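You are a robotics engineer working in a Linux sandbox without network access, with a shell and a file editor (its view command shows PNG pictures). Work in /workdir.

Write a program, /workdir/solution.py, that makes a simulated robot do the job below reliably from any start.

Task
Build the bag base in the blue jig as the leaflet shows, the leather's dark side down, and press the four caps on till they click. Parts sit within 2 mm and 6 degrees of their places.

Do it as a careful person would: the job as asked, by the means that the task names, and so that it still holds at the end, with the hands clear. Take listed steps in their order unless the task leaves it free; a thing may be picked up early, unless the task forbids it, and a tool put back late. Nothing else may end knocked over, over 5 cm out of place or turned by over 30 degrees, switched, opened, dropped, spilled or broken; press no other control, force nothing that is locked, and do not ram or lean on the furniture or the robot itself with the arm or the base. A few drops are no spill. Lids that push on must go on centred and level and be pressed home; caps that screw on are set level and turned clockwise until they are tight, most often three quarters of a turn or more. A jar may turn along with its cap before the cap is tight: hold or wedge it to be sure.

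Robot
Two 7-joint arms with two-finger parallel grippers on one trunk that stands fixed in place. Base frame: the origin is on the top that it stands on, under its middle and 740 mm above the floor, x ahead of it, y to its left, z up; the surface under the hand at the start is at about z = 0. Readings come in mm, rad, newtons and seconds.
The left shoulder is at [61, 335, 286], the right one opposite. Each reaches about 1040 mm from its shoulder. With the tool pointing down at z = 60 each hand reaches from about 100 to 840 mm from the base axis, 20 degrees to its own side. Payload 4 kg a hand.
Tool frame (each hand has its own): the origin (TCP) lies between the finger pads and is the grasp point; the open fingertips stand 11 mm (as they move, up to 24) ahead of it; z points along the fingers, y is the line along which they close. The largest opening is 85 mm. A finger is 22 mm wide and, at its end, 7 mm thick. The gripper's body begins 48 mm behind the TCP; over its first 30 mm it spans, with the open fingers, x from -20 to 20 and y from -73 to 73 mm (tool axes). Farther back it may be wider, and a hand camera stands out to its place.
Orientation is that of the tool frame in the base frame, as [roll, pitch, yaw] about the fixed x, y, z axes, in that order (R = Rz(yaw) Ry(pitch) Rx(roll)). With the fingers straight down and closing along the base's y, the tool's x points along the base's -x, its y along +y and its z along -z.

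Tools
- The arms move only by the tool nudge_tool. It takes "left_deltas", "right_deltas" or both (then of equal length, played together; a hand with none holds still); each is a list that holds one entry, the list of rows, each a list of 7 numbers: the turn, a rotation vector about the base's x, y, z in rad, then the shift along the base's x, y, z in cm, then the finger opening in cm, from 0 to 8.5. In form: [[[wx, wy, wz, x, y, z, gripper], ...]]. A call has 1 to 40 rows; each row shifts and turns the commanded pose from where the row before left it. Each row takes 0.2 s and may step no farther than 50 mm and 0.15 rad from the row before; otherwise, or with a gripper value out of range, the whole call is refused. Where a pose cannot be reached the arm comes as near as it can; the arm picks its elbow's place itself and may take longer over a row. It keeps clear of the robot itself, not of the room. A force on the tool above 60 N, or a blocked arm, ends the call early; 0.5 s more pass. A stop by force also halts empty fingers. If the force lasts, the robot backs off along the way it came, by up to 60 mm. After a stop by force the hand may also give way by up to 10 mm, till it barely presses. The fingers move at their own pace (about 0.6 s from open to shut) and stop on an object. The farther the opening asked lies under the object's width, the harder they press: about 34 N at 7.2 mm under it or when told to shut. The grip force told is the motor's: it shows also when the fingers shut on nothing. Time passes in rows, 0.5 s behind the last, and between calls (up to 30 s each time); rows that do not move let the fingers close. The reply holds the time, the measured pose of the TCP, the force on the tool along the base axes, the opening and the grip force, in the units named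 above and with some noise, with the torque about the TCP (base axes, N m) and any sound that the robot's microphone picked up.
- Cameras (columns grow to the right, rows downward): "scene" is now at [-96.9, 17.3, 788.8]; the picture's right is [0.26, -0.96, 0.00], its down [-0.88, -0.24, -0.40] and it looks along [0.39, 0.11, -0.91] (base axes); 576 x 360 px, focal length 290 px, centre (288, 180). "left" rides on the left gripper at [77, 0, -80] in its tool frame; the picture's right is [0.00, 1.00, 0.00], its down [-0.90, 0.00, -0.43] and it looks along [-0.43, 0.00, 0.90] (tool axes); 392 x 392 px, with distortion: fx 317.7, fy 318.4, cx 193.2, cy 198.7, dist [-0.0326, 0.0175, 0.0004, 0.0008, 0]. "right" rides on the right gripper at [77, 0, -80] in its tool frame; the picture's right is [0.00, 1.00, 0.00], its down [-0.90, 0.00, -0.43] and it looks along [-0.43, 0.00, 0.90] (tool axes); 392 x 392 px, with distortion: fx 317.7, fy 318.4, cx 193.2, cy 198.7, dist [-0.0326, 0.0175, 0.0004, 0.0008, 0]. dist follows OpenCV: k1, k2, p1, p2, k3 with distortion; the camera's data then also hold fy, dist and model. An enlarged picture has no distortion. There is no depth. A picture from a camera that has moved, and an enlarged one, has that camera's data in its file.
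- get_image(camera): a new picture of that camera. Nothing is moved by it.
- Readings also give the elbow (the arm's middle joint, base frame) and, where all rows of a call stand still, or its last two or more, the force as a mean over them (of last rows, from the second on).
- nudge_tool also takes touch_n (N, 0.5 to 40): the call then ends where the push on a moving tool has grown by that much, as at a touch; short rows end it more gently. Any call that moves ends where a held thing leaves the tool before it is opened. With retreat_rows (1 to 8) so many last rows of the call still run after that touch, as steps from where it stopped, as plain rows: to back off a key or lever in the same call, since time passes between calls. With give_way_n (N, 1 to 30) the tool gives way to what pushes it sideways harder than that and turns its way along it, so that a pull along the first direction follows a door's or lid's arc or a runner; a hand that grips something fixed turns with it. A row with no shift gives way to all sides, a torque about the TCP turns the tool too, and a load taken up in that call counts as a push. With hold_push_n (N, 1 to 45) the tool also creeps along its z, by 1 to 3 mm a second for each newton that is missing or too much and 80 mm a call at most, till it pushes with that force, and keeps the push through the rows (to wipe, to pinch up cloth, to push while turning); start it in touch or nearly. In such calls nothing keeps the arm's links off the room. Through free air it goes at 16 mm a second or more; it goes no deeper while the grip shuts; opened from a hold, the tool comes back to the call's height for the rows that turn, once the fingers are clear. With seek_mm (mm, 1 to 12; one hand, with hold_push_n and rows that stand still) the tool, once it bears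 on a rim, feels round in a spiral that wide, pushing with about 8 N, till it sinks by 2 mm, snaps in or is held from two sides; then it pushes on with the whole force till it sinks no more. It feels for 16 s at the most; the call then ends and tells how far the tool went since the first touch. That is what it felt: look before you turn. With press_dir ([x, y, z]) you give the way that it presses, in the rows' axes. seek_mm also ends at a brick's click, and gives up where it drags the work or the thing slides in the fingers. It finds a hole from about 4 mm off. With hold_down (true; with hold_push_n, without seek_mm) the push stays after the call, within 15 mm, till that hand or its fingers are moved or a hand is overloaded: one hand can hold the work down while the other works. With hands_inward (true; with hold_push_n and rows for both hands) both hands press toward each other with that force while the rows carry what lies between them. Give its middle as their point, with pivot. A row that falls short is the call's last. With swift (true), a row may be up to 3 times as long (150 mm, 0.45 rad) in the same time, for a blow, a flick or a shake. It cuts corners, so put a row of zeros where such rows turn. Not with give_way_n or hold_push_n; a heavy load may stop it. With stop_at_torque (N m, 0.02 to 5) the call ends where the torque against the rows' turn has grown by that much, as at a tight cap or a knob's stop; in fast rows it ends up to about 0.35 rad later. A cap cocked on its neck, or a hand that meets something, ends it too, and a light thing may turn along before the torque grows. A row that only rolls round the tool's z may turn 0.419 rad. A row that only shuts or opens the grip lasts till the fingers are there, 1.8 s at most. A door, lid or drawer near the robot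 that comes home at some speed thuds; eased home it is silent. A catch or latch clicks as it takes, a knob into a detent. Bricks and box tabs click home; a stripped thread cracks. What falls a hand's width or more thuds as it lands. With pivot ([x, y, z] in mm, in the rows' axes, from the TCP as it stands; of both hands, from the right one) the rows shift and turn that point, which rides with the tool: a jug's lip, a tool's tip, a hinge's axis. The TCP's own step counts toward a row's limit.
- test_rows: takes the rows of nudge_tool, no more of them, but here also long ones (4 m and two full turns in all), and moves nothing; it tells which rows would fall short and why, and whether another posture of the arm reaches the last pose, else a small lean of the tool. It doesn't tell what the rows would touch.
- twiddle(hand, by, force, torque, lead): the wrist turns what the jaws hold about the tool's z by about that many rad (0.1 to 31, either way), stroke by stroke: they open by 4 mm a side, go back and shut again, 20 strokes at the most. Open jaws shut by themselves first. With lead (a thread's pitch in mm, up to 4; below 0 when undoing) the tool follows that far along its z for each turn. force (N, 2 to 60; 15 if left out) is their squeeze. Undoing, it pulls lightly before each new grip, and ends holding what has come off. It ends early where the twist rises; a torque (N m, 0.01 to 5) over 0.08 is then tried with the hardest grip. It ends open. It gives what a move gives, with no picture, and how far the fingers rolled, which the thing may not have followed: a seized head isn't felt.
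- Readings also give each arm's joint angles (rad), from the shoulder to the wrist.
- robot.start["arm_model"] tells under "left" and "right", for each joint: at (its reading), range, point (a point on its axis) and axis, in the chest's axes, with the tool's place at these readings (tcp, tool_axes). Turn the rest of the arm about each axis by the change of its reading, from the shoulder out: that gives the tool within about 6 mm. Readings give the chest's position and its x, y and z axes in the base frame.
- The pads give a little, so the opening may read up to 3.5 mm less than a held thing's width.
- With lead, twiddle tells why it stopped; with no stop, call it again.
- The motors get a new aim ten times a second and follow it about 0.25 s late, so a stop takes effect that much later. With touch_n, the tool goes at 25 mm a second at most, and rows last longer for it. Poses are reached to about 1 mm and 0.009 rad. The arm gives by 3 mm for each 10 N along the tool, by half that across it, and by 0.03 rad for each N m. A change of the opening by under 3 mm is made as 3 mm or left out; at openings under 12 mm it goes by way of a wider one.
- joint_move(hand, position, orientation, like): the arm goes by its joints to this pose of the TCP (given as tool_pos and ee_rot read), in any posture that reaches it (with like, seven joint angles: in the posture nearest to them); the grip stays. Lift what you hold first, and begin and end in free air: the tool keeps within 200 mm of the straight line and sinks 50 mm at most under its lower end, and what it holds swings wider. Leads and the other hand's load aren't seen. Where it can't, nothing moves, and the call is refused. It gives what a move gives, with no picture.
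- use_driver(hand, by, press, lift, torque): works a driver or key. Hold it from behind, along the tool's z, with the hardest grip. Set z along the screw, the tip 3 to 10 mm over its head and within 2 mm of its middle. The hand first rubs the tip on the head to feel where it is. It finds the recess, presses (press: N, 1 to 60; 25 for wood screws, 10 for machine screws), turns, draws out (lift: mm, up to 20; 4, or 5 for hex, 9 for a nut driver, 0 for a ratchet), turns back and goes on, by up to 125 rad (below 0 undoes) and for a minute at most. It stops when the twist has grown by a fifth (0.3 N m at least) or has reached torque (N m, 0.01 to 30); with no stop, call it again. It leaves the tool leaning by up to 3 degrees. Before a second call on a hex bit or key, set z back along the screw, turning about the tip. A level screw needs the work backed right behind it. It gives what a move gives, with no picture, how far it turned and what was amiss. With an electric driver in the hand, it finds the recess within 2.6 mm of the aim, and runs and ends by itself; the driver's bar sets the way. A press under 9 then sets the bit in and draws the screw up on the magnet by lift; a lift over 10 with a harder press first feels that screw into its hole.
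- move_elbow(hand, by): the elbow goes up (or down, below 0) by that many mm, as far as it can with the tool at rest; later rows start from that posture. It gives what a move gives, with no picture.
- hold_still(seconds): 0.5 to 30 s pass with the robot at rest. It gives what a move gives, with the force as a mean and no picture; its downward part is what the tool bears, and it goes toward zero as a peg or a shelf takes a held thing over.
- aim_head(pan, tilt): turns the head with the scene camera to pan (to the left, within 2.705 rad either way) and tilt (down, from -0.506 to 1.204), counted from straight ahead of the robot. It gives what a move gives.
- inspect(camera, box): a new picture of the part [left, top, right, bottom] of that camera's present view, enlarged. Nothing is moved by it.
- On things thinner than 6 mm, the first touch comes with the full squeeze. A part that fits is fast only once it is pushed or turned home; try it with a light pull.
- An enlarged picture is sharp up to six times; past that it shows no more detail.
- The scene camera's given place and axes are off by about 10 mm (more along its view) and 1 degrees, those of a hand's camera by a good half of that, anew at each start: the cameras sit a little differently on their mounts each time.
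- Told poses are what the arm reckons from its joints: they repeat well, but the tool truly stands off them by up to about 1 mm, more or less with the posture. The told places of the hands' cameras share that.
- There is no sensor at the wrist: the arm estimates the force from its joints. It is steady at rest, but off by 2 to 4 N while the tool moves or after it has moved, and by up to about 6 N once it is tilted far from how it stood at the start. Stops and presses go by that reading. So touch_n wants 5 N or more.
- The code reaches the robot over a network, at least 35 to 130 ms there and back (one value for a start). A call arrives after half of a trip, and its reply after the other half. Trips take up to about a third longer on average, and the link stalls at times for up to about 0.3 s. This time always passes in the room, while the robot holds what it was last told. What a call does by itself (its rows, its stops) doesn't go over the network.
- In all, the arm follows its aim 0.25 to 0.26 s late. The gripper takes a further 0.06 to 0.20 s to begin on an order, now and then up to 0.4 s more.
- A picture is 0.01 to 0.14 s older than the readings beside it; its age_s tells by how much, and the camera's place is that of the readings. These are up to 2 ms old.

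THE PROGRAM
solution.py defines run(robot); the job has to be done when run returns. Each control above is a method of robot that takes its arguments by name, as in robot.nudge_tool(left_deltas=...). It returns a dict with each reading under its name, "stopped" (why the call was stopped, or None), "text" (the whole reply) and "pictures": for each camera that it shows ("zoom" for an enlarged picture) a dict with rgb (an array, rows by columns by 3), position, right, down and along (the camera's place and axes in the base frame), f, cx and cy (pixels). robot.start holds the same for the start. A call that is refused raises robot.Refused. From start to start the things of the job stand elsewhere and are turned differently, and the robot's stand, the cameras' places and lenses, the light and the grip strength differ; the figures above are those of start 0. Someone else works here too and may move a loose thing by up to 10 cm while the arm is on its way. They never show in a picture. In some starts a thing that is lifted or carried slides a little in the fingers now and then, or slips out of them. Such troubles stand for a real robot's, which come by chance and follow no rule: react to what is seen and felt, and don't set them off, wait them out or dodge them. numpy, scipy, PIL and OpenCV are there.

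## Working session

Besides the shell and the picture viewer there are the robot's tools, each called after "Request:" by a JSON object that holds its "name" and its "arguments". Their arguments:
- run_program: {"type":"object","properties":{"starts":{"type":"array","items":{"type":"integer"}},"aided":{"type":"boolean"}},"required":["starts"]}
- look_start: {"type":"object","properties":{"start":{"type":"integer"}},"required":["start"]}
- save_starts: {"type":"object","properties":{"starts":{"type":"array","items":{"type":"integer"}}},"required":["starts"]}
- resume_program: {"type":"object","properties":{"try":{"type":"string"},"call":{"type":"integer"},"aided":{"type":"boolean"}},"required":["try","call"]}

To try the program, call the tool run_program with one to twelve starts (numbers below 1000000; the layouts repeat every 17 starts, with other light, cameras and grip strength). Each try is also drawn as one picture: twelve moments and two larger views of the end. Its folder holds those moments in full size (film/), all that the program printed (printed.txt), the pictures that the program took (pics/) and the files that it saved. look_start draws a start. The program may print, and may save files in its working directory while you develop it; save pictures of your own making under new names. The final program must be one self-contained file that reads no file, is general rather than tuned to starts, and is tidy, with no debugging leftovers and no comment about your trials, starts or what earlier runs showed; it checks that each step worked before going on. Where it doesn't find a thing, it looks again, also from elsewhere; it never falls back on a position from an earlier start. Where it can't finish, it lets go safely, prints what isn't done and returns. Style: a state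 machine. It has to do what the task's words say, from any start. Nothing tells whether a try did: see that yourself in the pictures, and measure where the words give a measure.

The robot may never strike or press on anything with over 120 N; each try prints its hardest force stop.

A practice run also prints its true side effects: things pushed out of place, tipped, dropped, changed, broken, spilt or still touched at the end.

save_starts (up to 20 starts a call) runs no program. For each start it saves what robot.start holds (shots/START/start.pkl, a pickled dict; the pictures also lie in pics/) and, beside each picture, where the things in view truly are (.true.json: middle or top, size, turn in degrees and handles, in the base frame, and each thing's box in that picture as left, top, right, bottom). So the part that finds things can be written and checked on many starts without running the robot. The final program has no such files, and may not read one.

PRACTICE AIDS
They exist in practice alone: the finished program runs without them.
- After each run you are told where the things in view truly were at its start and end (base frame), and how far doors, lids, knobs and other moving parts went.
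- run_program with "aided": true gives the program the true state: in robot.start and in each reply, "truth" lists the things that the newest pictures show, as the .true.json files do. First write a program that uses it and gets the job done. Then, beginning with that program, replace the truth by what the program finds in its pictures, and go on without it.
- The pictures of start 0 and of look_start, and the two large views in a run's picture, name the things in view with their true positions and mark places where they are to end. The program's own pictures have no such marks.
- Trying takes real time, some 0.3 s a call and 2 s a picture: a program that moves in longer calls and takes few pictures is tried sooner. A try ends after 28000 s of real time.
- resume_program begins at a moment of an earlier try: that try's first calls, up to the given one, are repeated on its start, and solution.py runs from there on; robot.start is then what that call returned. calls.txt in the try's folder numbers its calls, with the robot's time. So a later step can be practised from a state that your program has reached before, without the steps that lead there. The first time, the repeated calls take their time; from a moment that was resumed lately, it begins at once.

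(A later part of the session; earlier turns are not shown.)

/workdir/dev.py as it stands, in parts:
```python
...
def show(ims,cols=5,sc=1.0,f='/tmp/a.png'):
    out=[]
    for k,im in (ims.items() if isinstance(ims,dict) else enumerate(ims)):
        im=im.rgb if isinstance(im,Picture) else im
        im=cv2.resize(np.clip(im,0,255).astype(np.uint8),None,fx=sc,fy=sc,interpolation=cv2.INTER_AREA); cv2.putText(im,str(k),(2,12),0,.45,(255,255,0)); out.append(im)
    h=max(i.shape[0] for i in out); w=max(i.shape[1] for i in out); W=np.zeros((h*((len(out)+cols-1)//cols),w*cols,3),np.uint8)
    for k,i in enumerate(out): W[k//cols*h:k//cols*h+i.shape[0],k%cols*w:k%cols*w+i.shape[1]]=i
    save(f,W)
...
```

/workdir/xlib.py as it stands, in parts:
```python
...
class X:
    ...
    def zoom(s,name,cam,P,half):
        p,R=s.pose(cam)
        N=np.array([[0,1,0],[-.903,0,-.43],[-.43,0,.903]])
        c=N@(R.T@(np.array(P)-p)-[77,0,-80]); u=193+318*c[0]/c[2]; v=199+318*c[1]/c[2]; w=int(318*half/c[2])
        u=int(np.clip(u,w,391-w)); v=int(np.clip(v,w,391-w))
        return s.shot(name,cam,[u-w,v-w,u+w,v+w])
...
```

Request:
{"name": "run_program", "arguments": {"starts": [204,205,206,207,208,209,210,211,212,213,214,215]}}

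```text
start 204: the program ran to its end; ended at 687 s after 561 calls; force stops 0; side effects: none; picture: runs/050_start204/film.png
truly, at the start (base frame, mm): brown leather panel middle [348.0, 323.0, 23.0], turned -90.0 degrees; grey stiffener panel middle [172.0, 323.0, 23.0], turned -90.0 degrees; red lining panel middle [260.0, 323.0, 23.0], turned -90.0 degrees; bag base leaflet middle [524.0, 367.0, 133.0], turned -83.0 degrees; thread spool middle [635.0, -307.0, 32.0], turned -90.0 degrees; bag base board middle [260.0, 53.0, 11.0], turned -90.0 degrees; blue base jig middle [220.0, 53.0, 19.0], turned -90.0 degrees; thread spool middle [650.0, -387.0, 32.0], turned -90.0 degrees; thread spool middle [640.0, -467.0, 32.0], turned -90.0 degrees
truly, at the end (base frame, mm): brown leather panel middle [220.0, 53.0, 34.0], turned -90.0 degrees; grey stiffener panel middle [220.0, 53.0, 37.0], turned -90.0 degrees; red lining panel middle [220.0, 53.0, 40.0], turned -90.0 degrees; silver rivet cap middle [235.0, 129.0, 47.0], turned -90.0 degrees; silver rivet cap middle [205.0, 128.0, 47.0], turned -90.0 degrees; silver rivet cap middle [235.0, -22.0, 47.0], turned -66.0 degrees; silver rivet cap middle [205.0, -22.0, 47.0], turned -67.0 degrees; bag base leaflet middle [524.0, 367.0, 133.0], turned -83.0 degrees
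The bag base is built, and its four caps are pressed home.

start 205: the program ran to its end; ended at 726 s after 583 calls; force stops 0; side effects: none; picture: runs/050_start205/film.png
truly, at the start (base frame, mm): brown leather panel middle [348.0, 223.0, 23.0], turned -90.0 degrees; grey stiffener panel middle [172.0, 223.0, 23.0], turned -90.0 degrees; red lining panel middle [260.0, 223.0, 23.0], turned -90.0 degrees; brass bag foot middle [408.0, -202.0, 7.0], turned -91.0 degrees; bag base leaflet middle [526.0, 240.0, 133.0], turned -93.0 degrees; bag base board middle [260.0, -47.0, 11.0], turned -90.0 degrees; blue base jig middle [220.0, -47.0, 19.0], turned -90.0 degrees; thread spool middle [635.0, -407.0, 32.0], turned -90.0 degrees; thread spool middle [650.0, -487.0, 32.0], turned -90.0 degrees; thread spool middle [640.0, -567.0, 32.0], turned -90.0 degrees
truly, at the end (base frame, mm): brown leather panel middle [220.0, -47.0, 34.0], turned -90.0 degrees; grey stiffener panel middle [220.0, -47.0, 37.0], turned -90.0 degrees; red lining panel middle [220.0, -47.0, 40.0], turned -90.0 degrees; silver rivet cap middle [235.0, 29.0, 47.0], turned -64.0 degrees; silver rivet cap middle [205.0, 29.0, 47.0], turned -60.0 degrees; silver rivet cap middle [206.0, -121.0, 47.0], turned -29.0 degrees; silver rivet cap middle [236.0, -121.0, 47.0], turned -29.0 degrees; bag base leaflet middle [526.0, 240.0, 133.0], turned -93.0 degrees
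The bag base is built, and its four caps are pressed home.

start 206: the program ran to its end; ended at 640 s after 533 calls; force stops 0; side effects: none; picture: runs/050_start206/film.png
truly, at the start (base frame, mm): brown leather panel middle [348.0, 273.0, 23.0], turned -90.0 degrees; grey stiffener panel middle [172.0, 273.0, 23.0], turned -90.0 degrees; red lining panel middle [260.0, 273.0, 23.0], turned -90.0 degrees; brass bag foot middle [373.0, -256.0, 21.0], turned -48.0 degrees; bag base leaflet middle [572.0, 265.0, 133.0], turned -91.0 degrees; thread spool middle [635.0, -357.0, 32.0], turned -90.0 degrees; thread spool middle [650.0, -437.0, 32.0], turned -90.0 degrees; bag base board middle [260.0, 3.0, 11.0], turned -90.0 degrees; thread spool middle [640.0, -517.0, 32.0], turned -90.0 degrees; blue base jig middle [220.0, 3.0, 19.0], turned -90.0 degrees
truly, at the end (base frame, mm): brown leather panel middle [219.0, 3.0, 34.0], turned -90.0 degrees; grey stiffener panel middle [219.0, 3.0, 37.0], turned -90.0 degrees; red lining panel middle [219.0, 3.0, 40.0], turned -90.0 degrees; silver rivet cap middle [235.0, 78.0, 47.0], turned -90.0 degrees; silver rivet cap middle [205.0, 77.0, 47.0], turned -66.0 degrees; silver rivet cap middle [205.0, -72.0, 47.0], turned -28.0 degrees; silver rivet cap middle [235.0, -72.0, 47.0], turned 29.0 degrees; bag base leaflet middle [572.0, 265.0, 133.0], turned -91.0 degrees
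The bag base is built, and its four caps are pressed home.

start 207: the program ran to its end; ended at 673 s after 557 calls; force stops 0; side effects: none; picture: runs/050_start207/film.png
truly, at the start (base frame, mm): brown leather panel middle [348.0, 323.0, 23.0], turned -90.0 degrees; grey stiffener panel middle [172.0, 323.0, 23.0], turned -90.0 degrees; red lining panel middle [260.0, 323.0, 23.0], turned -90.0 degrees; brass bag foot middle [410.0, -148.0, 7.0], turned 84.0 degrees; thread spool middle [635.0, -307.0, 32.0], turned -90.0 degrees; thread spool middle [650.0, -387.0, 32.0], turned -90.0 degrees; bag base leaflet middle [553.0, 330.0, 133.0], turned -94.0 degrees; thread spool middle [640.0, -467.0, 32.0], turned -90.0 degrees; bag base board middle [260.0, 53.0, 11.0], turned -90.0 degrees; blue base jig middle [220.0, 53.0, 19.0], turned -90.0 degrees
truly, at the end (base frame, mm): brown leather panel middle [221.0, 53.0, 34.0], turned -90.0 degrees; grey stiffener panel middle [221.0, 53.0, 37.0], turned -90.0 degrees; red lining panel middle [221.0, 53.0, 40.0], turned -90.0 degrees; silver rivet cap middle [236.0, 128.0, 47.0], turned -90.0 degrees; silver rivet cap middle [206.0, 128.0, 47.0], turned -91.0 degrees; silver rivet cap middle [235.0, -23.0, 47.0], turned -64.0 degrees; silver rivet cap middle [206.0, -22.0, 47.0], turned -61.0 degrees; bag base leaflet middle [553.0, 330.0, 133.0], turned -94.0 degrees
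The bag base is built, and its four caps are pressed home.

start 208: the program ran to its end; ended at 620 s after 550 calls; force stops 0; side effects: none; picture: runs/050_start208/film.png
truly, at the start (base frame, mm): brown leather panel middle [348.0, 323.0, 23.0], turned -90.0 degrees; grey stiffener panel middle [172.0, 323.0, 23.0], turned -90.0 degrees; red lining panel middle [260.0, 323.0, 23.0], turned -90.0 degrees; bag base leaflet middle [501.0, 340.0, 133.0], turned -90.0 degrees; thread spool middle [635.0, -307.0, 32.0], turned -90.0 degrees; thread spool middle [650.0, -387.0, 32.0], turned -90.0 degrees; bag base board middle [260.0, 53.0, 11.0], turned -90.0 degrees; blue base jig middle [220.0, 53.0, 19.0], turned -90.0 degrees; thread spool middle [640.0, -467.0, 32.0], turned -90.0 degrees
truly, at the end (base frame, mm): brown leather panel middle [220.0, 53.0, 34.0], turned -90.0 degrees; grey stiffener panel middle [220.0, 53.0, 37.0], turned -90.0 degrees; red lining panel middle [220.0, 53.0, 40.0], turned -90.0 degrees; silver rivet cap middle [235.0, 128.0, 47.0], turned -90.0 degrees; silver rivet cap middle [205.0, 127.0, 48.0], turned -89.0 degrees; silver rivet cap middle [235.0, -22.0, 48.0], turned -66.0 degrees; silver rivet cap middle [205.0, -22.0, 47.0], turned -67.0 degrees; bag base leaflet middle [501.0, 340.0, 133.0], turned -90.0 degrees
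The bag base is built, and its four caps are pressed home.

start 209: the program ran to its end; ended at 656 s after 568 calls; force stops 0; side effects: none; picture: runs/050_start209/film.png
truly, at the start (base frame, mm): brown leather panel middle [348.0, 223.0, 23.0], turned -90.0 degrees; grey stiffener panel middle [172.0, 223.0, 23.0], turned -90.0 degrees; red lining panel middle [260.0, 223.0, 23.0], turned -90.0 degrees; brass bag foot middle [178.0, -288.0, 21.0], turned 140.0 degrees; brass bag foot middle [74.0, -171.0, 12.0], turned -125.0 degrees; brass bag foot middle [246.0, -235.0, 21.0], turned 168.0 degrees; silver rivet cap middle [290.0, -237.0, 19.0], turned -90.0 degrees; silver rivet cap middle [290.0, -287.0, 19.0], turned -90.0 degrees; silver rivet cap middle [290.0, -337.0, 19.0], turned -90.0 degrees; silver rivet cap middle [290.0, -387.0, 19.0], turned -90.0 degrees; bag base leaflet middle [530.0, 247.0, 133.0], turned -94.0 degrees; thread spool middle [635.0, -407.0, 32.0], turned -90.0 degrees; thread spool middle [650.0, -487.0, 32.0], turned -90.0 degrees; bag base board middle [260.0, -47.0, 11.0], turned -90.0 degrees; blue base jig middle [220.0, -47.0, 19.0], turned -90.0 degrees; thread spool middle [640.0, -567.0, 32.0], turned -90.0 degrees
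truly, at the end (base frame, mm): brown leather panel middle [220.0, -46.0, 34.0], turned -90.0 degrees; grey stiffener panel middle [220.0, -46.0, 37.0], turned -90.0 degrees; red lining panel middle [220.0, -46.0, 40.0], turned -90.0 degrees; silver rivet cap middle [235.0, 28.0, 47.0], turned -90.0 degrees; silver rivet cap middle [205.0, 28.0, 47.0], turned -90.0 degrees; silver rivet cap middle [205.0, -122.0, 47.0], turned -115.0 degrees; silver rivet cap middle [236.0, -122.0, 47.0], turned 180.0 degrees; bag base leaflet middle [530.0, 247.0, 133.0], turned -94.0 degrees
Setback: the left arm was stopped: stopped in row 2 (left hand): the held thing left the tool; the commanded pose is now the measured one
The bag base is built, and its four caps are pressed home.

start 210: the program ran to its end; ended at 651 s after 563 calls; force stops 0; side effects: none; picture: runs/050_start210/film.png
truly, at the start (base frame, mm): brown leather panel middle [348.0, 323.0, 23.0], turned -90.0 degrees; grey stiffener panel middle [172.0, 323.0, 23.0], turned -90.0 degrees; red lining panel middle [260.0, 323.0, 23.0], turned -90.0 degrees; brass bag foot middle [383.0, -270.0, 21.0], turned 147.0 degrees; silver rivet cap middle [290.0, -137.0, 19.0], turned -90.0 degrees; silver rivet cap middle [290.0, -187.0, 19.0], turned -90.0 degrees; silver rivet cap middle [290.0, -237.0, 19.0], turned -90.0 degrees; silver rivet cap middle [290.0, -287.0, 19.0], turned -90.0 degrees; bag base board middle [260.0, 53.0, 11.0], turned -90.0 degrees; blue base jig middle [220.0, 53.0, 19.0], turned -90.0 degrees; bag base leaflet middle [555.0, 417.0, 133.0], turned -97.0 degrees; thread spool middle [635.0, -307.0, 32.0], turned -90.0 degrees; thread spool middle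 [650.0, -387.0, 32.0], turned -90.0 degrees; thread spool middle [640.0, -467.0, 32.0], turned -90.0 degrees
truly, at the end (base frame, mm): brown leather panel middle [220.0, 54.0, 34.0], turned -90.0 degrees; grey stiffener panel middle [220.0, 54.0, 37.0], turned -90.0 degrees; red lining panel middle [220.0, 54.0, 40.0], turned -90.0 degrees; silver rivet cap middle [236.0, 129.0, 47.0], turned -90.0 degrees; silver rivet cap middle [205.0, 128.0, 47.0], turned -25.0 degrees; silver rivet cap middle [236.0, -22.0, 47.0], turned -24.0 degrees; silver rivet cap middle [206.0, -21.0, 48.0], turned 0.0 degrees; bag base leaflet middle [555.0, 417.0, 133.0], turned -97.0 degrees
The bag base is built, and its four caps are pressed home.

start 211: the program ran to its end; ended at 927 s after 767 calls; force stops 0; side effects: none; picture: runs/050_start211/film.png
truly, at the start (base frame, mm): brown leather panel middle [348.0, 323.0, 23.0], turned -90.0 degrees; grey stiffener panel middle [172.0, 323.0, 23.0], turned -90.0 degrees; red lining panel middle [260.0, 323.0, 23.0], turned -90.0 degrees; brass bag foot middle [375.0, -212.0, 21.0], turned -57.0 degrees; thread spool middle [635.0, -307.0, 32.0], turned -90.0 degrees; thread spool middle [650.0, -387.0, 32.0], turned -90.0 degrees; bag base board middle [260.0, 53.0, 11.0], turned -90.0 degrees; blue base jig middle [220.0, 53.0, 19.0], turned -90.0 degrees; bag base leaflet middle [548.0, 383.0, 133.0], turned -99.0 degrees; thread spool middle [640.0, -467.0, 32.0], turned -90.0 degrees
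truly, at the end (base frame, mm): brown leather panel middle [221.0, 54.0, 34.0], turned -90.0 degrees; grey stiffener panel middle [221.0, 54.0, 37.0], turned -90.0 degrees; red lining panel middle [220.0, 54.0, 40.0], turned -90.0 degrees; silver rivet cap middle [236.0, 128.0, 48.0], turned -101.0 degrees; silver rivet cap middle [206.0, 128.0, 48.0], turned -68.0 degrees; silver rivet cap middle [235.0, -22.0, 48.0], turned -67.0 degrees; silver rivet cap middle [205.0, -22.0, 47.0], turned -67.0 degrees; bag base leaflet middle [548.0, 383.0, 133.0], turned -99.0 degrees
Setback: the left arm was stopped: stopped in row 5 (left hand): the held thing left the tool; the commanded pose is now the measured one
Setback: the left arm was stopped: stopped in row 5 (left hand): the held thing left the tool; the commanded pose is now the measured one
Setback: the left arm was stopped: stopped in row 25 (left hand): the held thing left the tool; the commanded pose is now the measured one
The bag base is built, and its four caps are pressed home.

start 212: the program ran to its end; ended at 631 s after 532 calls; force stops 0; side effects: none; picture: runs/050_start212/film.png
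truly, at the start (base frame, mm): brown leather panel middle [348.0, 223.0, 23.0], turned -90.0 degrees; grey stiffener panel middle [172.0, 223.0, 23.0], turned -90.0 degrees; red lining panel middle [260.0, 223.0, 23.0], turned -90.0 degrees; brass bag foot middle [345.0, -199.0, 21.0], turned -140.0 degrees; thread spool middle [635.0, -407.0, 32.0], turned -90.0 degrees; thread spool middle [650.0, -487.0, 32.0], turned -90.0 degrees; thread spool middle [640.0, -567.0, 32.0], turned -90.0 degrees; bag base board middle [260.0, -47.0, 11.0], turned -90.0 degrees; blue base jig middle [220.0, -47.0, 19.0], turned -90.0 degrees; bag base leaflet middle [503.0, 305.0, 133.0], turned -91.0 degrees
truly, at the end (base frame, mm): brown leather panel middle [220.0, -47.0, 34.0], turned -91.0 degrees; grey stiffener panel middle [220.0, -47.0, 37.0], turned -91.0 degrees; red lining panel middle [220.0, -47.0, 40.0], turned -91.0 degrees; brass bag foot middle [205.0, 28.0, 35.0], turned -140.0 degrees; silver rivet cap middle [205.0, 28.0, 47.0], turned -63.0 degrees; silver rivet cap middle [235.0, 28.0, 47.0], turned -61.0 degrees; silver rivet cap middle [205.0, -122.0, 47.0], turned -30.0 degrees; silver rivet cap middle [234.0, -122.0, 47.0], turned -29.0 degrees; bag base leaflet middle [503.0, 305.0, 133.0], turned -91.0 degrees
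The bag base is built, and its four caps are pressed home.

start 213: the program ran to its end; ended at 697 s after 584 calls; force stops 0; side effects: none; picture: runs/050_start213/film.png
truly, at the start (base frame, mm): brown leather panel middle [348.0, 223.0, 23.0], turned -90.0 degrees; grey stiffener panel middle [172.0, 223.0, 23.0], turned -90.0 degrees; red lining panel middle [260.0, 223.0, 23.0], turned -90.0 degrees; thread spool middle [640.0, -567.0, 32.0], turned -90.0 degrees; thread spool middle [650.0, -487.0, 32.0], turned -90.0 degrees; thread spool middle [635.0, -407.0, 32.0], turned -90.0 degrees; bag base leaflet middle [552.0, 246.0, 133.0], turned -83.0 degrees; bag base board middle [260.0, -47.0, 11.0], turned -90.0 degrees; blue base jig middle [220.0, -47.0, 19.0], turned -90.0 degrees
truly, at the end (base frame, mm): brown leather panel middle [220.0, -46.0, 34.0], turned -90.0 degrees; grey stiffener panel middle [219.0, -47.0, 37.0], turned -90.0 degrees; red lining panel middle [220.0, -47.0, 40.0], turned -90.0 degrees; silver rivet cap middle [236.0, 28.0, 47.0], turned -62.0 degrees; silver rivet cap middle [205.0, 28.0, 47.0], turned -61.0 degrees; silver rivet cap middle [205.0, -122.0, 47.0], turned -67.0 degrees; silver rivet cap middle [235.0, -122.0, 47.0], turned 115.0 degrees; bag base leaflet middle [552.0, 246.0, 133.0], turned -83.0 degrees
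The bag base is built, and its four caps are pressed home.

start 214: the program ran to its end; ended at 629 s after 528 calls; force stops 0; side effects: none; picture: runs/050_start214/film.png
truly, at the start (base frame, mm): brown leather panel middle [348.0, 323.0, 23.0], turned -90.0 degrees; grey stiffener panel middle [172.0, 323.0, 23.0], turned -90.0 degrees; red lining panel middle [260.0, 323.0, 23.0], turned -90.0 degrees; thread spool middle [635.0, -307.0, 32.0], turned -90.0 degrees; thread spool middle [650.0, -387.0, 32.0], turned -90.0 degrees; bag base leaflet middle [535.0, 404.0, 133.0], turned -93.0 degrees; bag base board middle [260.0, 53.0, 11.0], turned -90.0 degrees; thread spool middle [640.0, -467.0, 32.0], turned -90.0 degrees; blue base jig middle [220.0, 53.0, 19.0], turned -90.0 degrees
truly, at the end (base frame, mm): brown leather panel middle [220.0, 54.0, 34.0], turned -91.0 degrees; grey stiffener panel middle [220.0, 54.0, 37.0], turned -91.0 degrees; red lining panel middle [220.0, 54.0, 40.0], turned -91.0 degrees; silver rivet cap middle [205.0, -21.0, 47.0], turned -90.0 degrees; silver rivet cap middle [205.0, 129.0, 47.0], turned -91.0 degrees; silver rivet cap middle [235.0, -21.0, 47.0], turned -65.0 degrees; silver rivet cap middle [236.0, 128.0, 47.0], turned -60.0 degrees; bag base leaflet middle [535.0, 404.0, 133.0], turned -93.0 degrees
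The bag base is built, and its four caps are pressed home.

start 215: the program ran to its end; ended at 613 s after 544 calls; force stops 0; side effects: none; picture: runs/050_start215/film.png
truly, at the start (base frame, mm): brown leather panel middle [348.0, 223.0, 23.0], turned -90.0 degrees; grey stiffener panel middle [172.0, 223.0, 23.0], turned -90.0 degrees; red lining panel middle [260.0, 223.0, 23.0], turned -90.0 degrees; thread spool middle [635.0, -407.0, 32.0], turned -90.0 degrees; bag base leaflet middle [548.0, 323.0, 133.0], turned -92.0 degrees; thread spool middle [650.0, -487.0, 32.0], turned -90.0 degrees; bag base board middle [260.0, -47.0, 11.0], turned -90.0 degrees; thread spool middle [640.0, -567.0, 32.0], turned -90.0 degrees; blue base jig middle [220.0, -47.0, 19.0], turned -90.0 degrees
truly, at the end (base frame, mm): brown leather panel middle [220.0, -46.0, 34.0], turned -90.0 degrees; grey stiffener panel middle [220.0, -46.0, 37.0], turned -90.0 degrees; red lining panel middle [220.0, -46.0, 40.0], turned -90.0 degrees; silver rivet cap middle [235.0, 28.0, 47.0], turned -61.0 degrees; silver rivet cap middle [205.0, 28.0, 47.0], turned -63.0 degrees; silver rivet cap middle [205.0, -122.0, 47.0], turned -26.0 degrees; silver rivet cap middle [235.0, -122.0, 47.0], turned -28.0 degrees; bag base leaflet middle [548.0, 323.0, 133.0], turned -92.0 degrees
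The bag base is built, and its four caps are pressed home.
```

View /workdir/runs/050_start211/film.png

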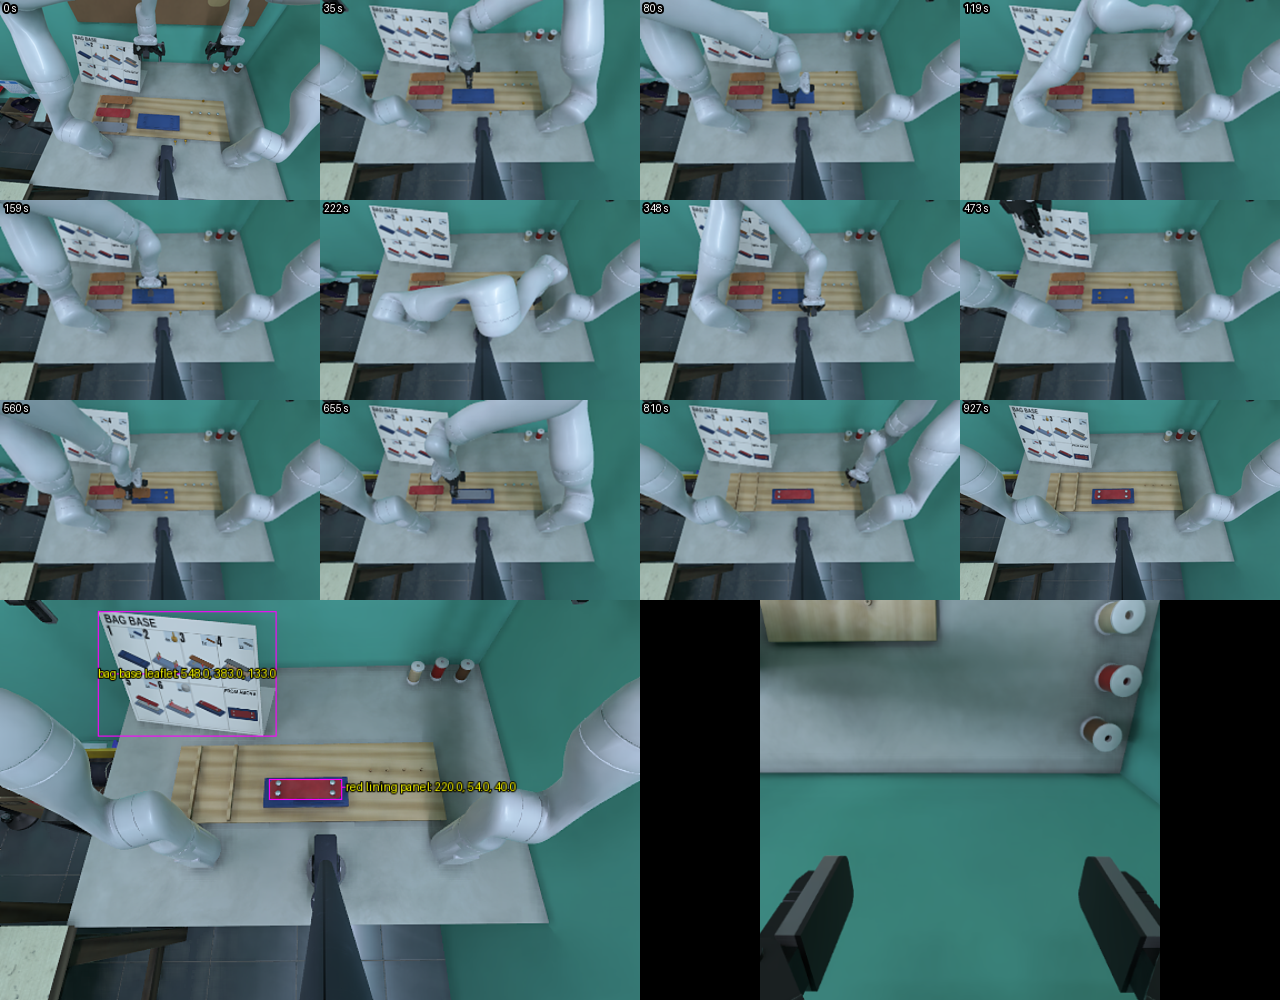

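```bash
cd /workdir; ls runs/050_start211 runs/050_start211/film; ls runs/050_start211/pics | tail -5; cat runs/050_start211/printed.txt; head -5 runs/050_start211/calls.txt; du -sh runs; df -h . | tail -1
```

```text
runs/050_start211:
calls.txt
film
film.png
pics
printed.txt
solution.py

runs/050_start211/film:
00_0s.png
01_35s.png
02_80s.png
03_119s.png
04_159s.png
05_222s.png
06_348s.png
07_473s.png
08_560s.png
09_655s.png
10_810s.png
11_927s.png
800_zoom.png
804_zoom.json
804_zoom.png
815_zoom.json
815_zoom.png
Setback: the left arm was stopped: stopped in row 5 (left hand): the held thing left the tool; the commanded pose is now the measured one
Setback: the left arm was stopped: stopped in row 5 (left hand): the held thing left the tool; the commanded pose is now the measured one
Setback: the left arm was stopped: stopped in row 25 (left hand): the held thing left the tool; the commanded pose is now the measured one
The bag base is built, and its four caps are pressed home.
1 1.4 s nudge_tool
2 4.8 s joint_move
3 6.0 s nudge_tool
4 8.4 s joint_move
5 9.6 s aim_head
15G	runs
/dev/vda        252G   17G   66G  20% /
```

```bash
cd /workdir && cat > lastpics.py <<'EOF'
import sys
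from dev import *
ims={}
for r in sorted(glob.glob(f'runs/{sys.argv[1]}_start*')):
    f=sorted(glob.glob(r+'/pics/*zoom.png'),key=lambda s:int(s.split('/')[-1].split('_')[0]))[-1]
    ims[r.split('start')[-1]]=np.array(Image.open(f).convert('RGB'))
show(ims,cols=4,sc=0.8)
EOF
python lastpics.py 050
```

```text
(no output)
```

View /tmp/a.png

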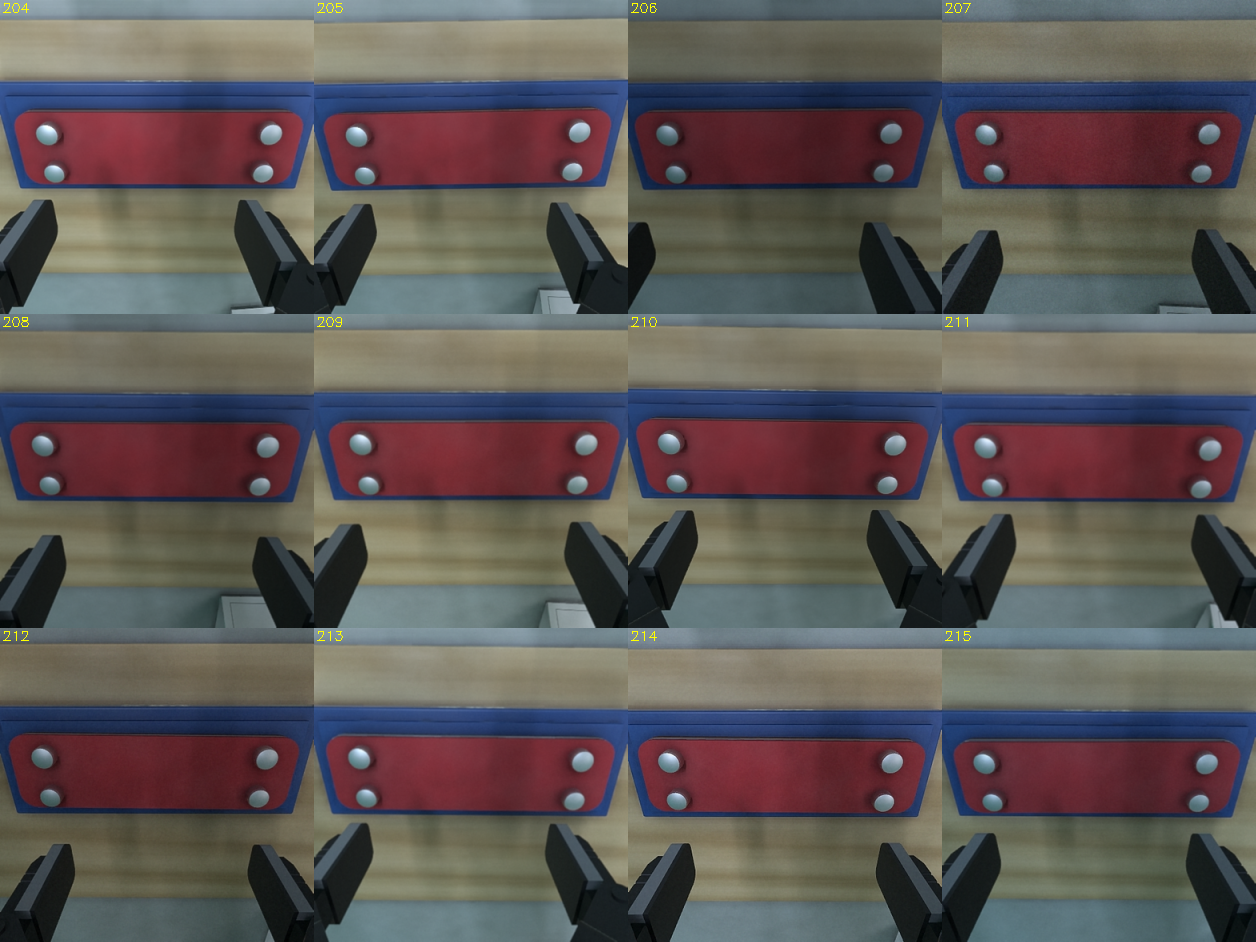

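Request:
{"name": "run_program", "arguments": {"starts": [216,217,218,219,220,3301,3302,3303,3304,3305,3306,3307]}}

```text
start 216: the program ran to its end; ended at 1754 s after 1422 calls; force stops 0; side effects: none; picture: runs/051_start216/film.png
truly, at the start (base frame, mm): brown leather panel middle [348.0, 273.0, 23.0], turned -90.0 degrees; grey stiffener panel middle [172.0, 273.0, 23.0], turned -90.0 degrees; red lining panel middle [260.0, 273.0, 23.0], turned -90.0 degrees; brass bag foot middle [297.0, -381.0, 21.0], turned -4.0 degrees; silver rivet cap middle [290.0, -187.0, 19.0], turned -90.0 degrees; silver rivet cap middle [290.0, -237.0, 19.0], turned -90.0 degrees; silver rivet cap middle [290.0, -287.0, 19.0], turned -90.0 degrees; silver rivet cap middle [290.0, -337.0, 19.0], turned -90.0 degrees; thread spool middle [635.0, -357.0, 32.0], turned -90.0 degrees; thread spool middle [650.0, -437.0, 32.0], turned -90.0 degrees; thread spool middle [640.0, -517.0, 32.0], turned -90.0 degrees; bag base leaflet middle [576.0, 358.0, 133.0], turned -89.0 degrees
truly, at the end (base frame, mm): brown leather panel middle [219.0, 3.0, 34.0], turned -90.0 degrees; grey stiffener panel middle [219.0, 3.0, 37.0], turned -90.0 degrees; red lining panel middle [219.0, 3.0, 40.0], turned -90.0 degrees; silver rivet cap middle [205.0, -72.0, 47.0], turned -65.0 degrees; silver rivet cap middle [234.0, 78.0, 47.0], turned -65.0 degrees; silver rivet cap middle [205.0, 78.0, 47.0], turned -65.0 degrees; silver rivet cap middle [235.0, -72.0, 47.0], turned -29.0 degrees; bag base leaflet middle [576.0, 358.0, 133.0], turned -89.0 degrees
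Setback: the left arm was stopped: stopped in row 2 (left hand): the held thing left the tool; the commanded pose is now the measured one
Setback: the left arm was stopped: stopped in row 1 (left hand): the held thing left the tool; the commanded pose is now the measured one
Setback: the left arm was stopped: stopped in row 7 (left hand): the held thing left the tool; the commanded pose is now the measured one
The foot did not go in.
The foot did not go in.
Setback: the left arm was stopped: stopped in row 1 (left hand): the held thing left the tool; the commanded pose is now the measured one
Setback: the left arm was stopped: stopped in row 5 (left hand): the held thing left the tool; the commanded pose is now the measured one
Setback: the pins are not where they were seen
Setback: the pins are not where they were seen
Setback: the pins are not where they were seen
Setback: the pins are not where they were seen
Setback: the pins are not where they were seen
Setback: the pins are not where they were seen
Setback: the pins are not where they were seen
Setback: the pins are not where they were seen
Setback: the pins are not where they were seen
The foot did not go in.
The bag base is built, and its four caps are pressed home.

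start 217: the program ran to its end; ended at 658 s after 576 calls; force stops 0; side effects: none; picture: runs/051_start217/film.png
truly, at the start (base frame, mm): brown leather panel middle [348.0, 323.0, 23.0], turned -90.0 degrees; grey stiffener panel middle [172.0, 323.0, 23.0], turned -90.0 degrees; red lining panel middle [260.0, 323.0, 23.0], turned -90.0 degrees; brass bag foot middle [394.0, -233.0, 12.0], turned -123.0 degrees; thread spool middle [635.0, -307.0, 32.0], turned -90.0 degrees; thread spool middle [650.0, -387.0, 32.0], turned -90.0 degrees; bag base leaflet middle [521.0, 367.0, 133.0], turned -93.0 degrees; thread spool middle [640.0, -467.0, 32.0], turned -90.0 degrees; bag base board middle [260.0, 53.0, 11.0], turned -90.0 degrees; blue base jig middle [220.0, 53.0, 19.0], turned -90.0 degrees
truly, at the end (base frame, mm): brown leather panel middle [220.0, 54.0, 34.0], turned -90.0 degrees; grey stiffener panel middle [219.0, 54.0, 37.0], turned -90.0 degrees; red lining panel middle [220.0, 54.0, 40.0], turned -90.0 degrees; silver rivet cap middle [235.0, 128.0, 47.0], turned -90.0 degrees; silver rivet cap middle [205.0, 128.0, 47.0], turned -91.0 degrees; silver rivet cap middle [206.0, -22.0, 47.0], turned -62.0 degrees; silver rivet cap middle [235.0, -22.0, 47.0], turned -64.0 degrees; bag base leaflet middle [521.0, 367.0, 133.0], turned -93.0 degrees
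Setback: the foot could not be measured
The bag base is built, and its four caps are pressed home.

start 218: the program ran to its end; ended at 642 s after 537 calls; force stops 0; side effects: none; picture: runs/051_start218/film.png
truly, at the start (base frame, mm): brown leather panel middle [348.0, 323.0, 23.0], turned -90.0 degrees; grey stiffener panel middle [172.0, 323.0, 23.0], turned -90.0 degrees; red lining panel middle [260.0, 323.0, 23.0], turned -90.0 degrees; brass bag foot middle [361.0, -300.0, 21.0], turned -39.0 degrees; silver rivet cap middle [290.0, -137.0, 19.0], turned -90.0 degrees; silver rivet cap middle [290.0, -187.0, 19.0], turned -90.0 degrees; silver rivet cap middle [290.0, -237.0, 19.0], turned -90.0 degrees; silver rivet cap middle [290.0, -287.0, 19.0], turned -90.0 degrees; bag base leaflet middle [528.0, 330.0, 133.0], turned -85.0 degrees; bag base board middle [260.0, 53.0, 11.0], turned -90.0 degrees; blue base jig middle [220.0, 53.0, 19.0], turned -90.0 degrees; thread spool middle [635.0, -307.0, 32.0], turned -90.0 degrees; thread spool middle [650.0, -387.0, 32.0], turned -90.0 degrees; thread spool middle [640.0, -467.0, 32.0], turned -90.0 degrees
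truly, at the end (base frame, mm): brown leather panel middle [219.0, 52.0, 34.0], turned -90.0 degrees; grey stiffener panel middle [219.0, 52.0, 37.0], turned -90.0 degrees; red lining panel middle [220.0, 52.0, 40.0], turned -90.0 degrees; silver rivet cap middle [235.0, 128.0, 47.0], turned -90.0 degrees; silver rivet cap middle [205.0, 128.0, 47.0], turned -90.0 degrees; silver rivet cap middle [235.0, -22.0, 47.0], turned -64.0 degrees; silver rivet cap middle [205.0, -22.0, 47.0], turned -66.0 degrees; bag base leaflet middle [528.0, 330.0, 133.0], turned -85.0 degrees
The bag base is built, and its four caps are pressed home.

start 219: the program ran to its end; ended at 683 s after 578 calls; force stops 0; side effects: none; picture: runs/051_start219/film.png
truly, at the start (base frame, mm): brown leather panel middle [348.0, 323.0, 23.0], turned -90.0 degrees; grey stiffener panel middle [172.0, 323.0, 23.0], turned -90.0 degrees; red lining panel middle [260.0, 323.0, 23.0], turned -90.0 degrees; brass bag foot middle [330.0, -183.0, 21.0], turned -108.0 degrees; silver rivet cap middle [290.0, -137.0, 19.0], turned -90.0 degrees; bag base board middle [260.0, 53.0, 11.0], turned -90.0 degrees; blue base jig middle [220.0, 53.0, 19.0], turned -90.0 degrees; thread spool middle [635.0, -307.0, 32.0], turned -90.0 degrees; bag base leaflet middle [534.0, 357.0, 133.0], turned -90.0 degrees; thread spool middle [650.0, -387.0, 32.0], turned -90.0 degrees
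truly, at the end (base frame, mm): brown leather panel middle [219.0, 53.0, 34.0], turned -90.0 degrees; grey stiffener panel middle [219.0, 53.0, 37.0], turned -90.0 degrees; red lining panel middle [219.0, 52.0, 40.0], turned -90.0 degrees; silver rivet cap middle [235.0, 128.0, 47.0], turned -90.0 degrees; silver rivet cap middle [205.0, 128.0, 47.0], turned -90.0 degrees; silver rivet cap middle [234.0, -22.0, 47.0], turned -66.0 degrees; silver rivet cap middle [205.0, -22.0, 47.0], turned -62.0 degrees; bag base leaflet middle [534.0, 357.0, 133.0], turned -90.0 degrees
Setback: the left arm was stopped: stopped in row 3 (left hand): the held thing left the tool; the commanded pose is now the measured one
The bag base is built, and its four caps are pressed home.

start 220: the program ran to its end; ended at 603 s after 558 calls; force stops 0; side effects: none; picture: runs/051_start220/film.png
truly, at the start (base frame, mm): brown leather panel middle [348.0, 323.0, 23.0], turned -90.0 degrees; grey stiffener panel middle [172.0, 323.0, 23.0], turned -90.0 degrees; red lining panel middle [260.0, 323.0, 23.0], turned -90.0 degrees; bag base leaflet middle [553.0, 348.0, 133.0], turned -91.0 degrees; thread spool middle [635.0, -307.0, 32.0], turned -90.0 degrees; bag base board middle [260.0, 53.0, 11.0], turned -90.0 degrees; thread spool middle [650.0, -387.0, 32.0], turned -90.0 degrees; blue base jig middle [220.0, 53.0, 19.0], turned -90.0 degrees; thread spool middle [640.0, -467.0, 32.0], turned -90.0 degrees
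truly, at the end (base frame, mm): brown leather panel middle [219.0, 54.0, 34.0], turned -90.0 degrees; grey stiffener panel middle [220.0, 54.0, 37.0], turned -90.0 degrees; red lining panel middle [220.0, 54.0, 40.0], turned -90.0 degrees; silver rivet cap middle [236.0, 129.0, 47.0], turned -90.0 degrees; silver rivet cap middle [205.0, 129.0, 47.0], turned -91.0 degrees; silver rivet cap middle [205.0, -21.0, 47.0], turned -65.0 degrees; silver rivet cap middle [235.0, -22.0, 48.0], turned -63.0 degrees; bag base leaflet middle [553.0, 348.0, 133.0], turned -91.0 degrees
The bag base is built, and its four caps are pressed home.

start 3301: the program ran to its end; ended at 686 s after 585 calls; force stops 0; side effects: none; picture: runs/051_start3301/film.png
truly, at the start (base frame, mm): brown leather panel middle [348.0, 323.0, 23.0], turned -90.0 degrees; grey stiffener panel middle [172.0, 323.0, 23.0], turned -90.0 degrees; red lining panel middle [260.0, 323.0, 23.0], turned -90.0 degrees; brass bag foot middle [410.0, -148.0, 7.0], turned 84.0 degrees; bag base leaflet middle [553.0, 330.0, 133.0], turned -94.0 degrees; thread spool middle [635.0, -307.0, 32.0], turned -90.0 degrees; thread spool middle [650.0, -387.0, 32.0], turned -90.0 degrees; bag base board middle [260.0, 53.0, 11.0], turned -90.0 degrees; blue base jig middle [220.0, 53.0, 19.0], turned -90.0 degrees; thread spool middle [640.0, -467.0, 32.0], turned -90.0 degrees
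truly, at the end (base frame, mm): brown leather panel middle [221.0, 53.0, 34.0], turned -90.0 degrees; grey stiffener panel middle [221.0, 53.0, 37.0], turned -90.0 degrees; red lining panel middle [221.0, 53.0, 40.0], turned -90.0 degrees; silver rivet cap middle [236.0, 128.0, 47.0], turned -90.0 degrees; silver rivet cap middle [206.0, 128.0, 47.0], turned -90.0 degrees; silver rivet cap middle [235.0, -22.0, 47.0], turned -64.0 degrees; silver rivet cap middle [205.0, -22.0, 47.0], turned -65.0 degrees; bag base leaflet middle [553.0, 330.0, 133.0], turned -94.0 degrees
The bag base is built, and its four caps are pressed home.

start 3302: the program ran to its end; ended at 641 s after 536 calls; force stops 0; side effects: none; picture: runs/051_start3302/film.png
truly, at the start (base frame, mm): brown leather panel middle [348.0, 323.0, 23.0], turned -90.0 degrees; grey stiffener panel middle [172.0, 323.0, 23.0], turned -90.0 degrees; red lining panel middle [260.0, 323.0, 23.0], turned -90.0 degrees; brass bag foot middle [86.0, -49.0, 12.0], turned -10.0 degrees; brass bag foot middle [209.0, -308.0, 21.0], turned -107.0 degrees; bag base leaflet middle [501.0, 340.0, 133.0], turned -90.0 degrees; bag base board middle [260.0, 53.0, 11.0], turned -90.0 degrees; blue base jig middle [220.0, 53.0, 19.0], turned -90.0 degrees; thread spool middle [635.0, -307.0, 32.0], turned -90.0 degrees; thread spool middle [650.0, -387.0, 32.0], turned -90.0 degrees; thread spool middle [640.0, -467.0, 32.0], turned -90.0 degrees
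truly, at the end (base frame, mm): brown leather panel middle [220.0, 53.0, 34.0], turned -90.0 degrees; grey stiffener panel middle [220.0, 53.0, 37.0], turned -90.0 degrees; red lining panel middle [220.0, 53.0, 40.0], turned -90.0 degrees; silver rivet cap middle [235.0, 128.0, 47.0], turned -90.0 degrees; silver rivet cap middle [205.0, 128.0, 47.0], turned -90.0 degrees; silver rivet cap middle [236.0, -21.0, 47.0], turned -65.0 degrees; silver rivet cap middle [205.0, -22.0, 47.0], turned -63.0 degrees; bag base leaflet middle [501.0, 340.0, 133.0], turned -90.0 degrees
The bag base is built, and its four caps are pressed home.

start 3303: the program ran to its end; ended at 625 s after 534 calls; force stops 0; side effects: none; picture: runs/051_start3303/film.png
truly, at the start (base frame, mm): brown leather panel middle [348.0, 223.0, 23.0], turned -90.0 degrees; grey stiffener panel middle [172.0, 223.0, 23.0], turned -90.0 degrees; red lining panel middle [260.0, 223.0, 23.0], turned -90.0 degrees; bag base leaflet middle [530.0, 247.0, 133.0], turned -94.0 degrees; thread spool middle [650.0, -487.0, 32.0], turned -90.0 degrees; thread spool middle [635.0, -407.0, 32.0], turned -90.0 degrees; thread spool middle [640.0, -567.0, 32.0], turned -90.0 degrees; bag base board middle [260.0, -47.0, 11.0], turned -90.0 degrees; blue base jig middle [220.0, -47.0, 19.0], turned -90.0 degrees
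truly, at the end (base frame, mm): brown leather panel middle [220.0, -48.0, 34.0], turned -91.0 degrees; grey stiffener panel middle [220.0, -48.0, 37.0], turned -91.0 degrees; red lining panel middle [220.0, -48.0, 40.0], turned -91.0 degrees; silver rivet cap middle [235.0, 27.0, 48.0], turned -67.0 degrees; silver rivet cap middle [205.0, 28.0, 47.0], turned -66.0 degrees; silver rivet cap middle [205.0, -122.0, 47.0], turned -27.0 degrees; silver rivet cap middle [235.0, -122.0, 47.0], turned -24.0 degrees; bag base leaflet middle [530.0, 247.0, 133.0], turned -94.0 degrees
The bag base is built, and its four caps are pressed home.

start 3304: the program ran to its end; ended at 632 s after 558 calls; force stops 0; side effects: none; picture: runs/051_start3304/film.png
truly, at the start (base frame, mm): brown leather panel middle [348.0, 323.0, 23.0], turned -90.0 degrees; grey stiffener panel middle [172.0, 323.0, 23.0], turned -90.0 degrees; red lining panel middle [260.0, 323.0, 23.0], turned -90.0 degrees; brass bag foot middle [383.0, -270.0, 21.0], turned 147.0 degrees; thread spool middle [635.0, -307.0, 32.0], turned -90.0 degrees; thread spool middle [650.0, -387.0, 32.0], turned -90.0 degrees; thread spool middle [640.0, -467.0, 32.0], turned -90.0 degrees; bag base board middle [260.0, 53.0, 11.0], turned -90.0 degrees; blue base jig middle [220.0, 53.0, 19.0], turned -90.0 degrees; bag base leaflet middle [555.0, 417.0, 133.0], turned -97.0 degrees
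truly, at the end (base frame, mm): brown leather panel middle [220.0, 53.0, 34.0], turned -90.0 degrees; grey stiffener panel middle [220.0, 53.0, 37.0], turned -90.0 degrees; red lining panel middle [220.0, 53.0, 40.0], turned -90.0 degrees; silver rivet cap middle [235.0, 128.0, 47.0], turned -90.0 degrees; silver rivet cap middle [205.0, 128.0, 47.0], turned -90.0 degrees; silver rivet cap middle [235.0, -22.0, 47.0], turned -66.0 degrees; silver rivet cap middle [205.0, -21.0, 47.0], turned -26.0 degrees; bag base leaflet middle [555.0, 417.0, 133.0], turned -97.0 degrees
Setback: the right arm was stopped: stopped in row 2 (right hand): the held thing left the tool; the commanded pose is now the measured one
The bag base is built, and its four caps are pressed home.

start 3305: the program ran to its end; ended at 775 s after 668 calls; force stops 0; side effects: none; picture: runs/051_start3305/film.png
truly, at the start (base frame, mm): brown leather panel middle [348.0, 323.0, 23.0], turned -90.0 degrees; grey stiffener panel middle [172.0, 323.0, 23.0], turned -90.0 degrees; red lining panel middle [260.0, 323.0, 23.0], turned -90.0 degrees; brass bag foot middle [112.0, -45.0, 7.0], turned -89.0 degrees; brass bag foot middle [375.0, -212.0, 21.0], turned -58.0 degrees; thread spool middle [635.0, -307.0, 32.0], turned -90.0 degrees; bag base leaflet middle [548.0, 383.0, 133.0], turned -99.0 degrees; thread spool middle [650.0, -387.0, 32.0], turned -90.0 degrees; bag base board middle [260.0, 53.0, 11.0], turned -90.0 degrees; blue base jig middle [220.0, 53.0, 19.0], turned -90.0 degrees; thread spool middle [640.0, -467.0, 32.0], turned -90.0 degrees
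truly, at the end (base frame, mm): brown leather panel middle [220.0, 54.0, 34.0], turned -90.0 degrees; grey stiffener panel middle [220.0, 54.0, 37.0], turned -90.0 degrees; red lining panel middle [220.0, 54.0, 40.0], turned -90.0 degrees; silver rivet cap middle [235.0, 128.0, 47.0], turned -90.0 degrees; silver rivet cap middle [205.0, 129.0, 47.0], turned 0.0 degrees; silver rivet cap middle [205.0, -21.0, 47.0], turned -21.0 degrees; silver rivet cap middle [235.0, -21.0, 47.0], turned 143.0 degrees; bag base leaflet middle [548.0, 383.0, 133.0], turned -99.0 degrees
Setback: the left arm was stopped: stopped in row 4 (left hand): the held thing left the tool; the commanded pose is now the measured one
Setback: the right arm was stopped: stopped in row 6 (right hand): the held thing left the tool; the commanded pose is now the measured one
The bag base is built, and its four caps are pressed home.

start 3306: the program ran to its end; ended at 634 s after 543 calls; force stops 0; side effects: none; picture: runs/051_start3306/film.png
truly, at the start (base frame, mm): brown leather panel middle [348.0, 223.0, 23.0], turned -90.0 degrees; grey stiffener panel middle [172.0, 223.0, 23.0], turned -90.0 degrees; red lining panel middle [260.0, 223.0, 23.0], turned -90.0 degrees; thread spool middle [635.0, -407.0, 32.0], turned -90.0 degrees; thread spool middle [650.0, -487.0, 32.0], turned -90.0 degrees; bag base leaflet middle [503.0, 305.0, 133.0], turned -91.0 degrees; thread spool middle [640.0, -567.0, 32.0], turned -90.0 degrees; bag base board middle [260.0, -47.0, 11.0], turned -90.0 degrees
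truly, at the end (base frame, mm): brown leather panel middle [221.0, -46.0, 34.0], turned -90.0 degrees; grey stiffener panel middle [220.0, -46.0, 37.0], turned -90.0 degrees; red lining panel middle [220.0, -46.0, 40.0], turned -90.0 degrees; silver rivet cap middle [235.0, 28.0, 47.0], turned -67.0 degrees; silver rivet cap middle [205.0, 28.0, 47.0], turned -61.0 degrees; silver rivet cap middle [235.0, -122.0, 47.0], turned -25.0 degrees; silver rivet cap middle [205.0, -122.0, 47.0], turned -1.0 degrees; bag base leaflet middle [503.0, 305.0, 133.0], turned -91.0 degrees
The bag base is built, and its four caps are pressed home.

start 3307: the program ran to its end; ended at 816 s after 661 calls; force stops 0; side effects: none; picture: runs/051_start3307/film.png
truly, at the start (base frame, mm): brown leather panel middle [348.0, 223.0, 23.0], turned -90.0 degrees; grey stiffener panel middle [172.0, 223.0, 23.0], turned -90.0 degrees; red lining panel middle [260.0, 223.0, 23.0], turned -90.0 degrees; thread spool middle [640.0, -567.0, 32.0], turned -90.0 degrees; thread spool middle [650.0, -487.0, 32.0], turned -90.0 degrees; thread spool middle [635.0, -407.0, 32.0], turned -90.0 degrees; bag base leaflet middle [552.0, 246.0, 133.0], turned -83.0 degrees; bag base board middle [260.0, -47.0, 11.0], turned -90.0 degrees; blue base jig middle [220.0, -47.0, 19.0], turned -90.0 degrees
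truly, at the end (base frame, mm): brown leather panel middle [221.0, -46.0, 34.0], turned -90.0 degrees; grey stiffener panel middle [221.0, -46.0, 37.0], turned -90.0 degrees; red lining panel middle [220.0, -46.0, 40.0], turned -90.0 degrees; silver rivet cap middle [235.0, 29.0, 47.0], turned -67.0 degrees; silver rivet cap middle [205.0, 29.0, 47.0], turned -66.0 degrees; silver rivet cap middle [235.0, -121.0, 47.0], turned -23.0 degrees; silver rivet cap middle [206.0, -121.0, 47.0], turned -21.0 degrees; bag base leaflet middle [552.0, 246.0, 133.0], turned -83.0 degrees
The bag base is built, and its four caps are pressed home.
```

```bash
cd /workdir && cat > seq.py <<'EOF'
import sys
from dev import *
run,a,b=sys.argv[1],int(sys.argv[2]),int(sys.argv[3]); sc=float(sys.argv[4]) if len(sys.argv)>4 else .45
ims={}
for f in sorted(glob.glob(f'runs/{run}/pics/*zoom.png'),key=lambda s:int(s.split('/')[-1].split('_')[0])):
    n=int(f.split('/')[-1].split('_')[0]); im=np.array(Image.open(f).convert('RGB'))
    if a<=n<=b and im.shape[0]==im.shape[1]: ims[n]=im
print(len(ims)); show(ims,cols=int(1800/392/sc),sc=sc)
EOF
mv seq.py picseq.py; python picseq.py 051_start216 380 1120 0.42
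```

```text
69
```

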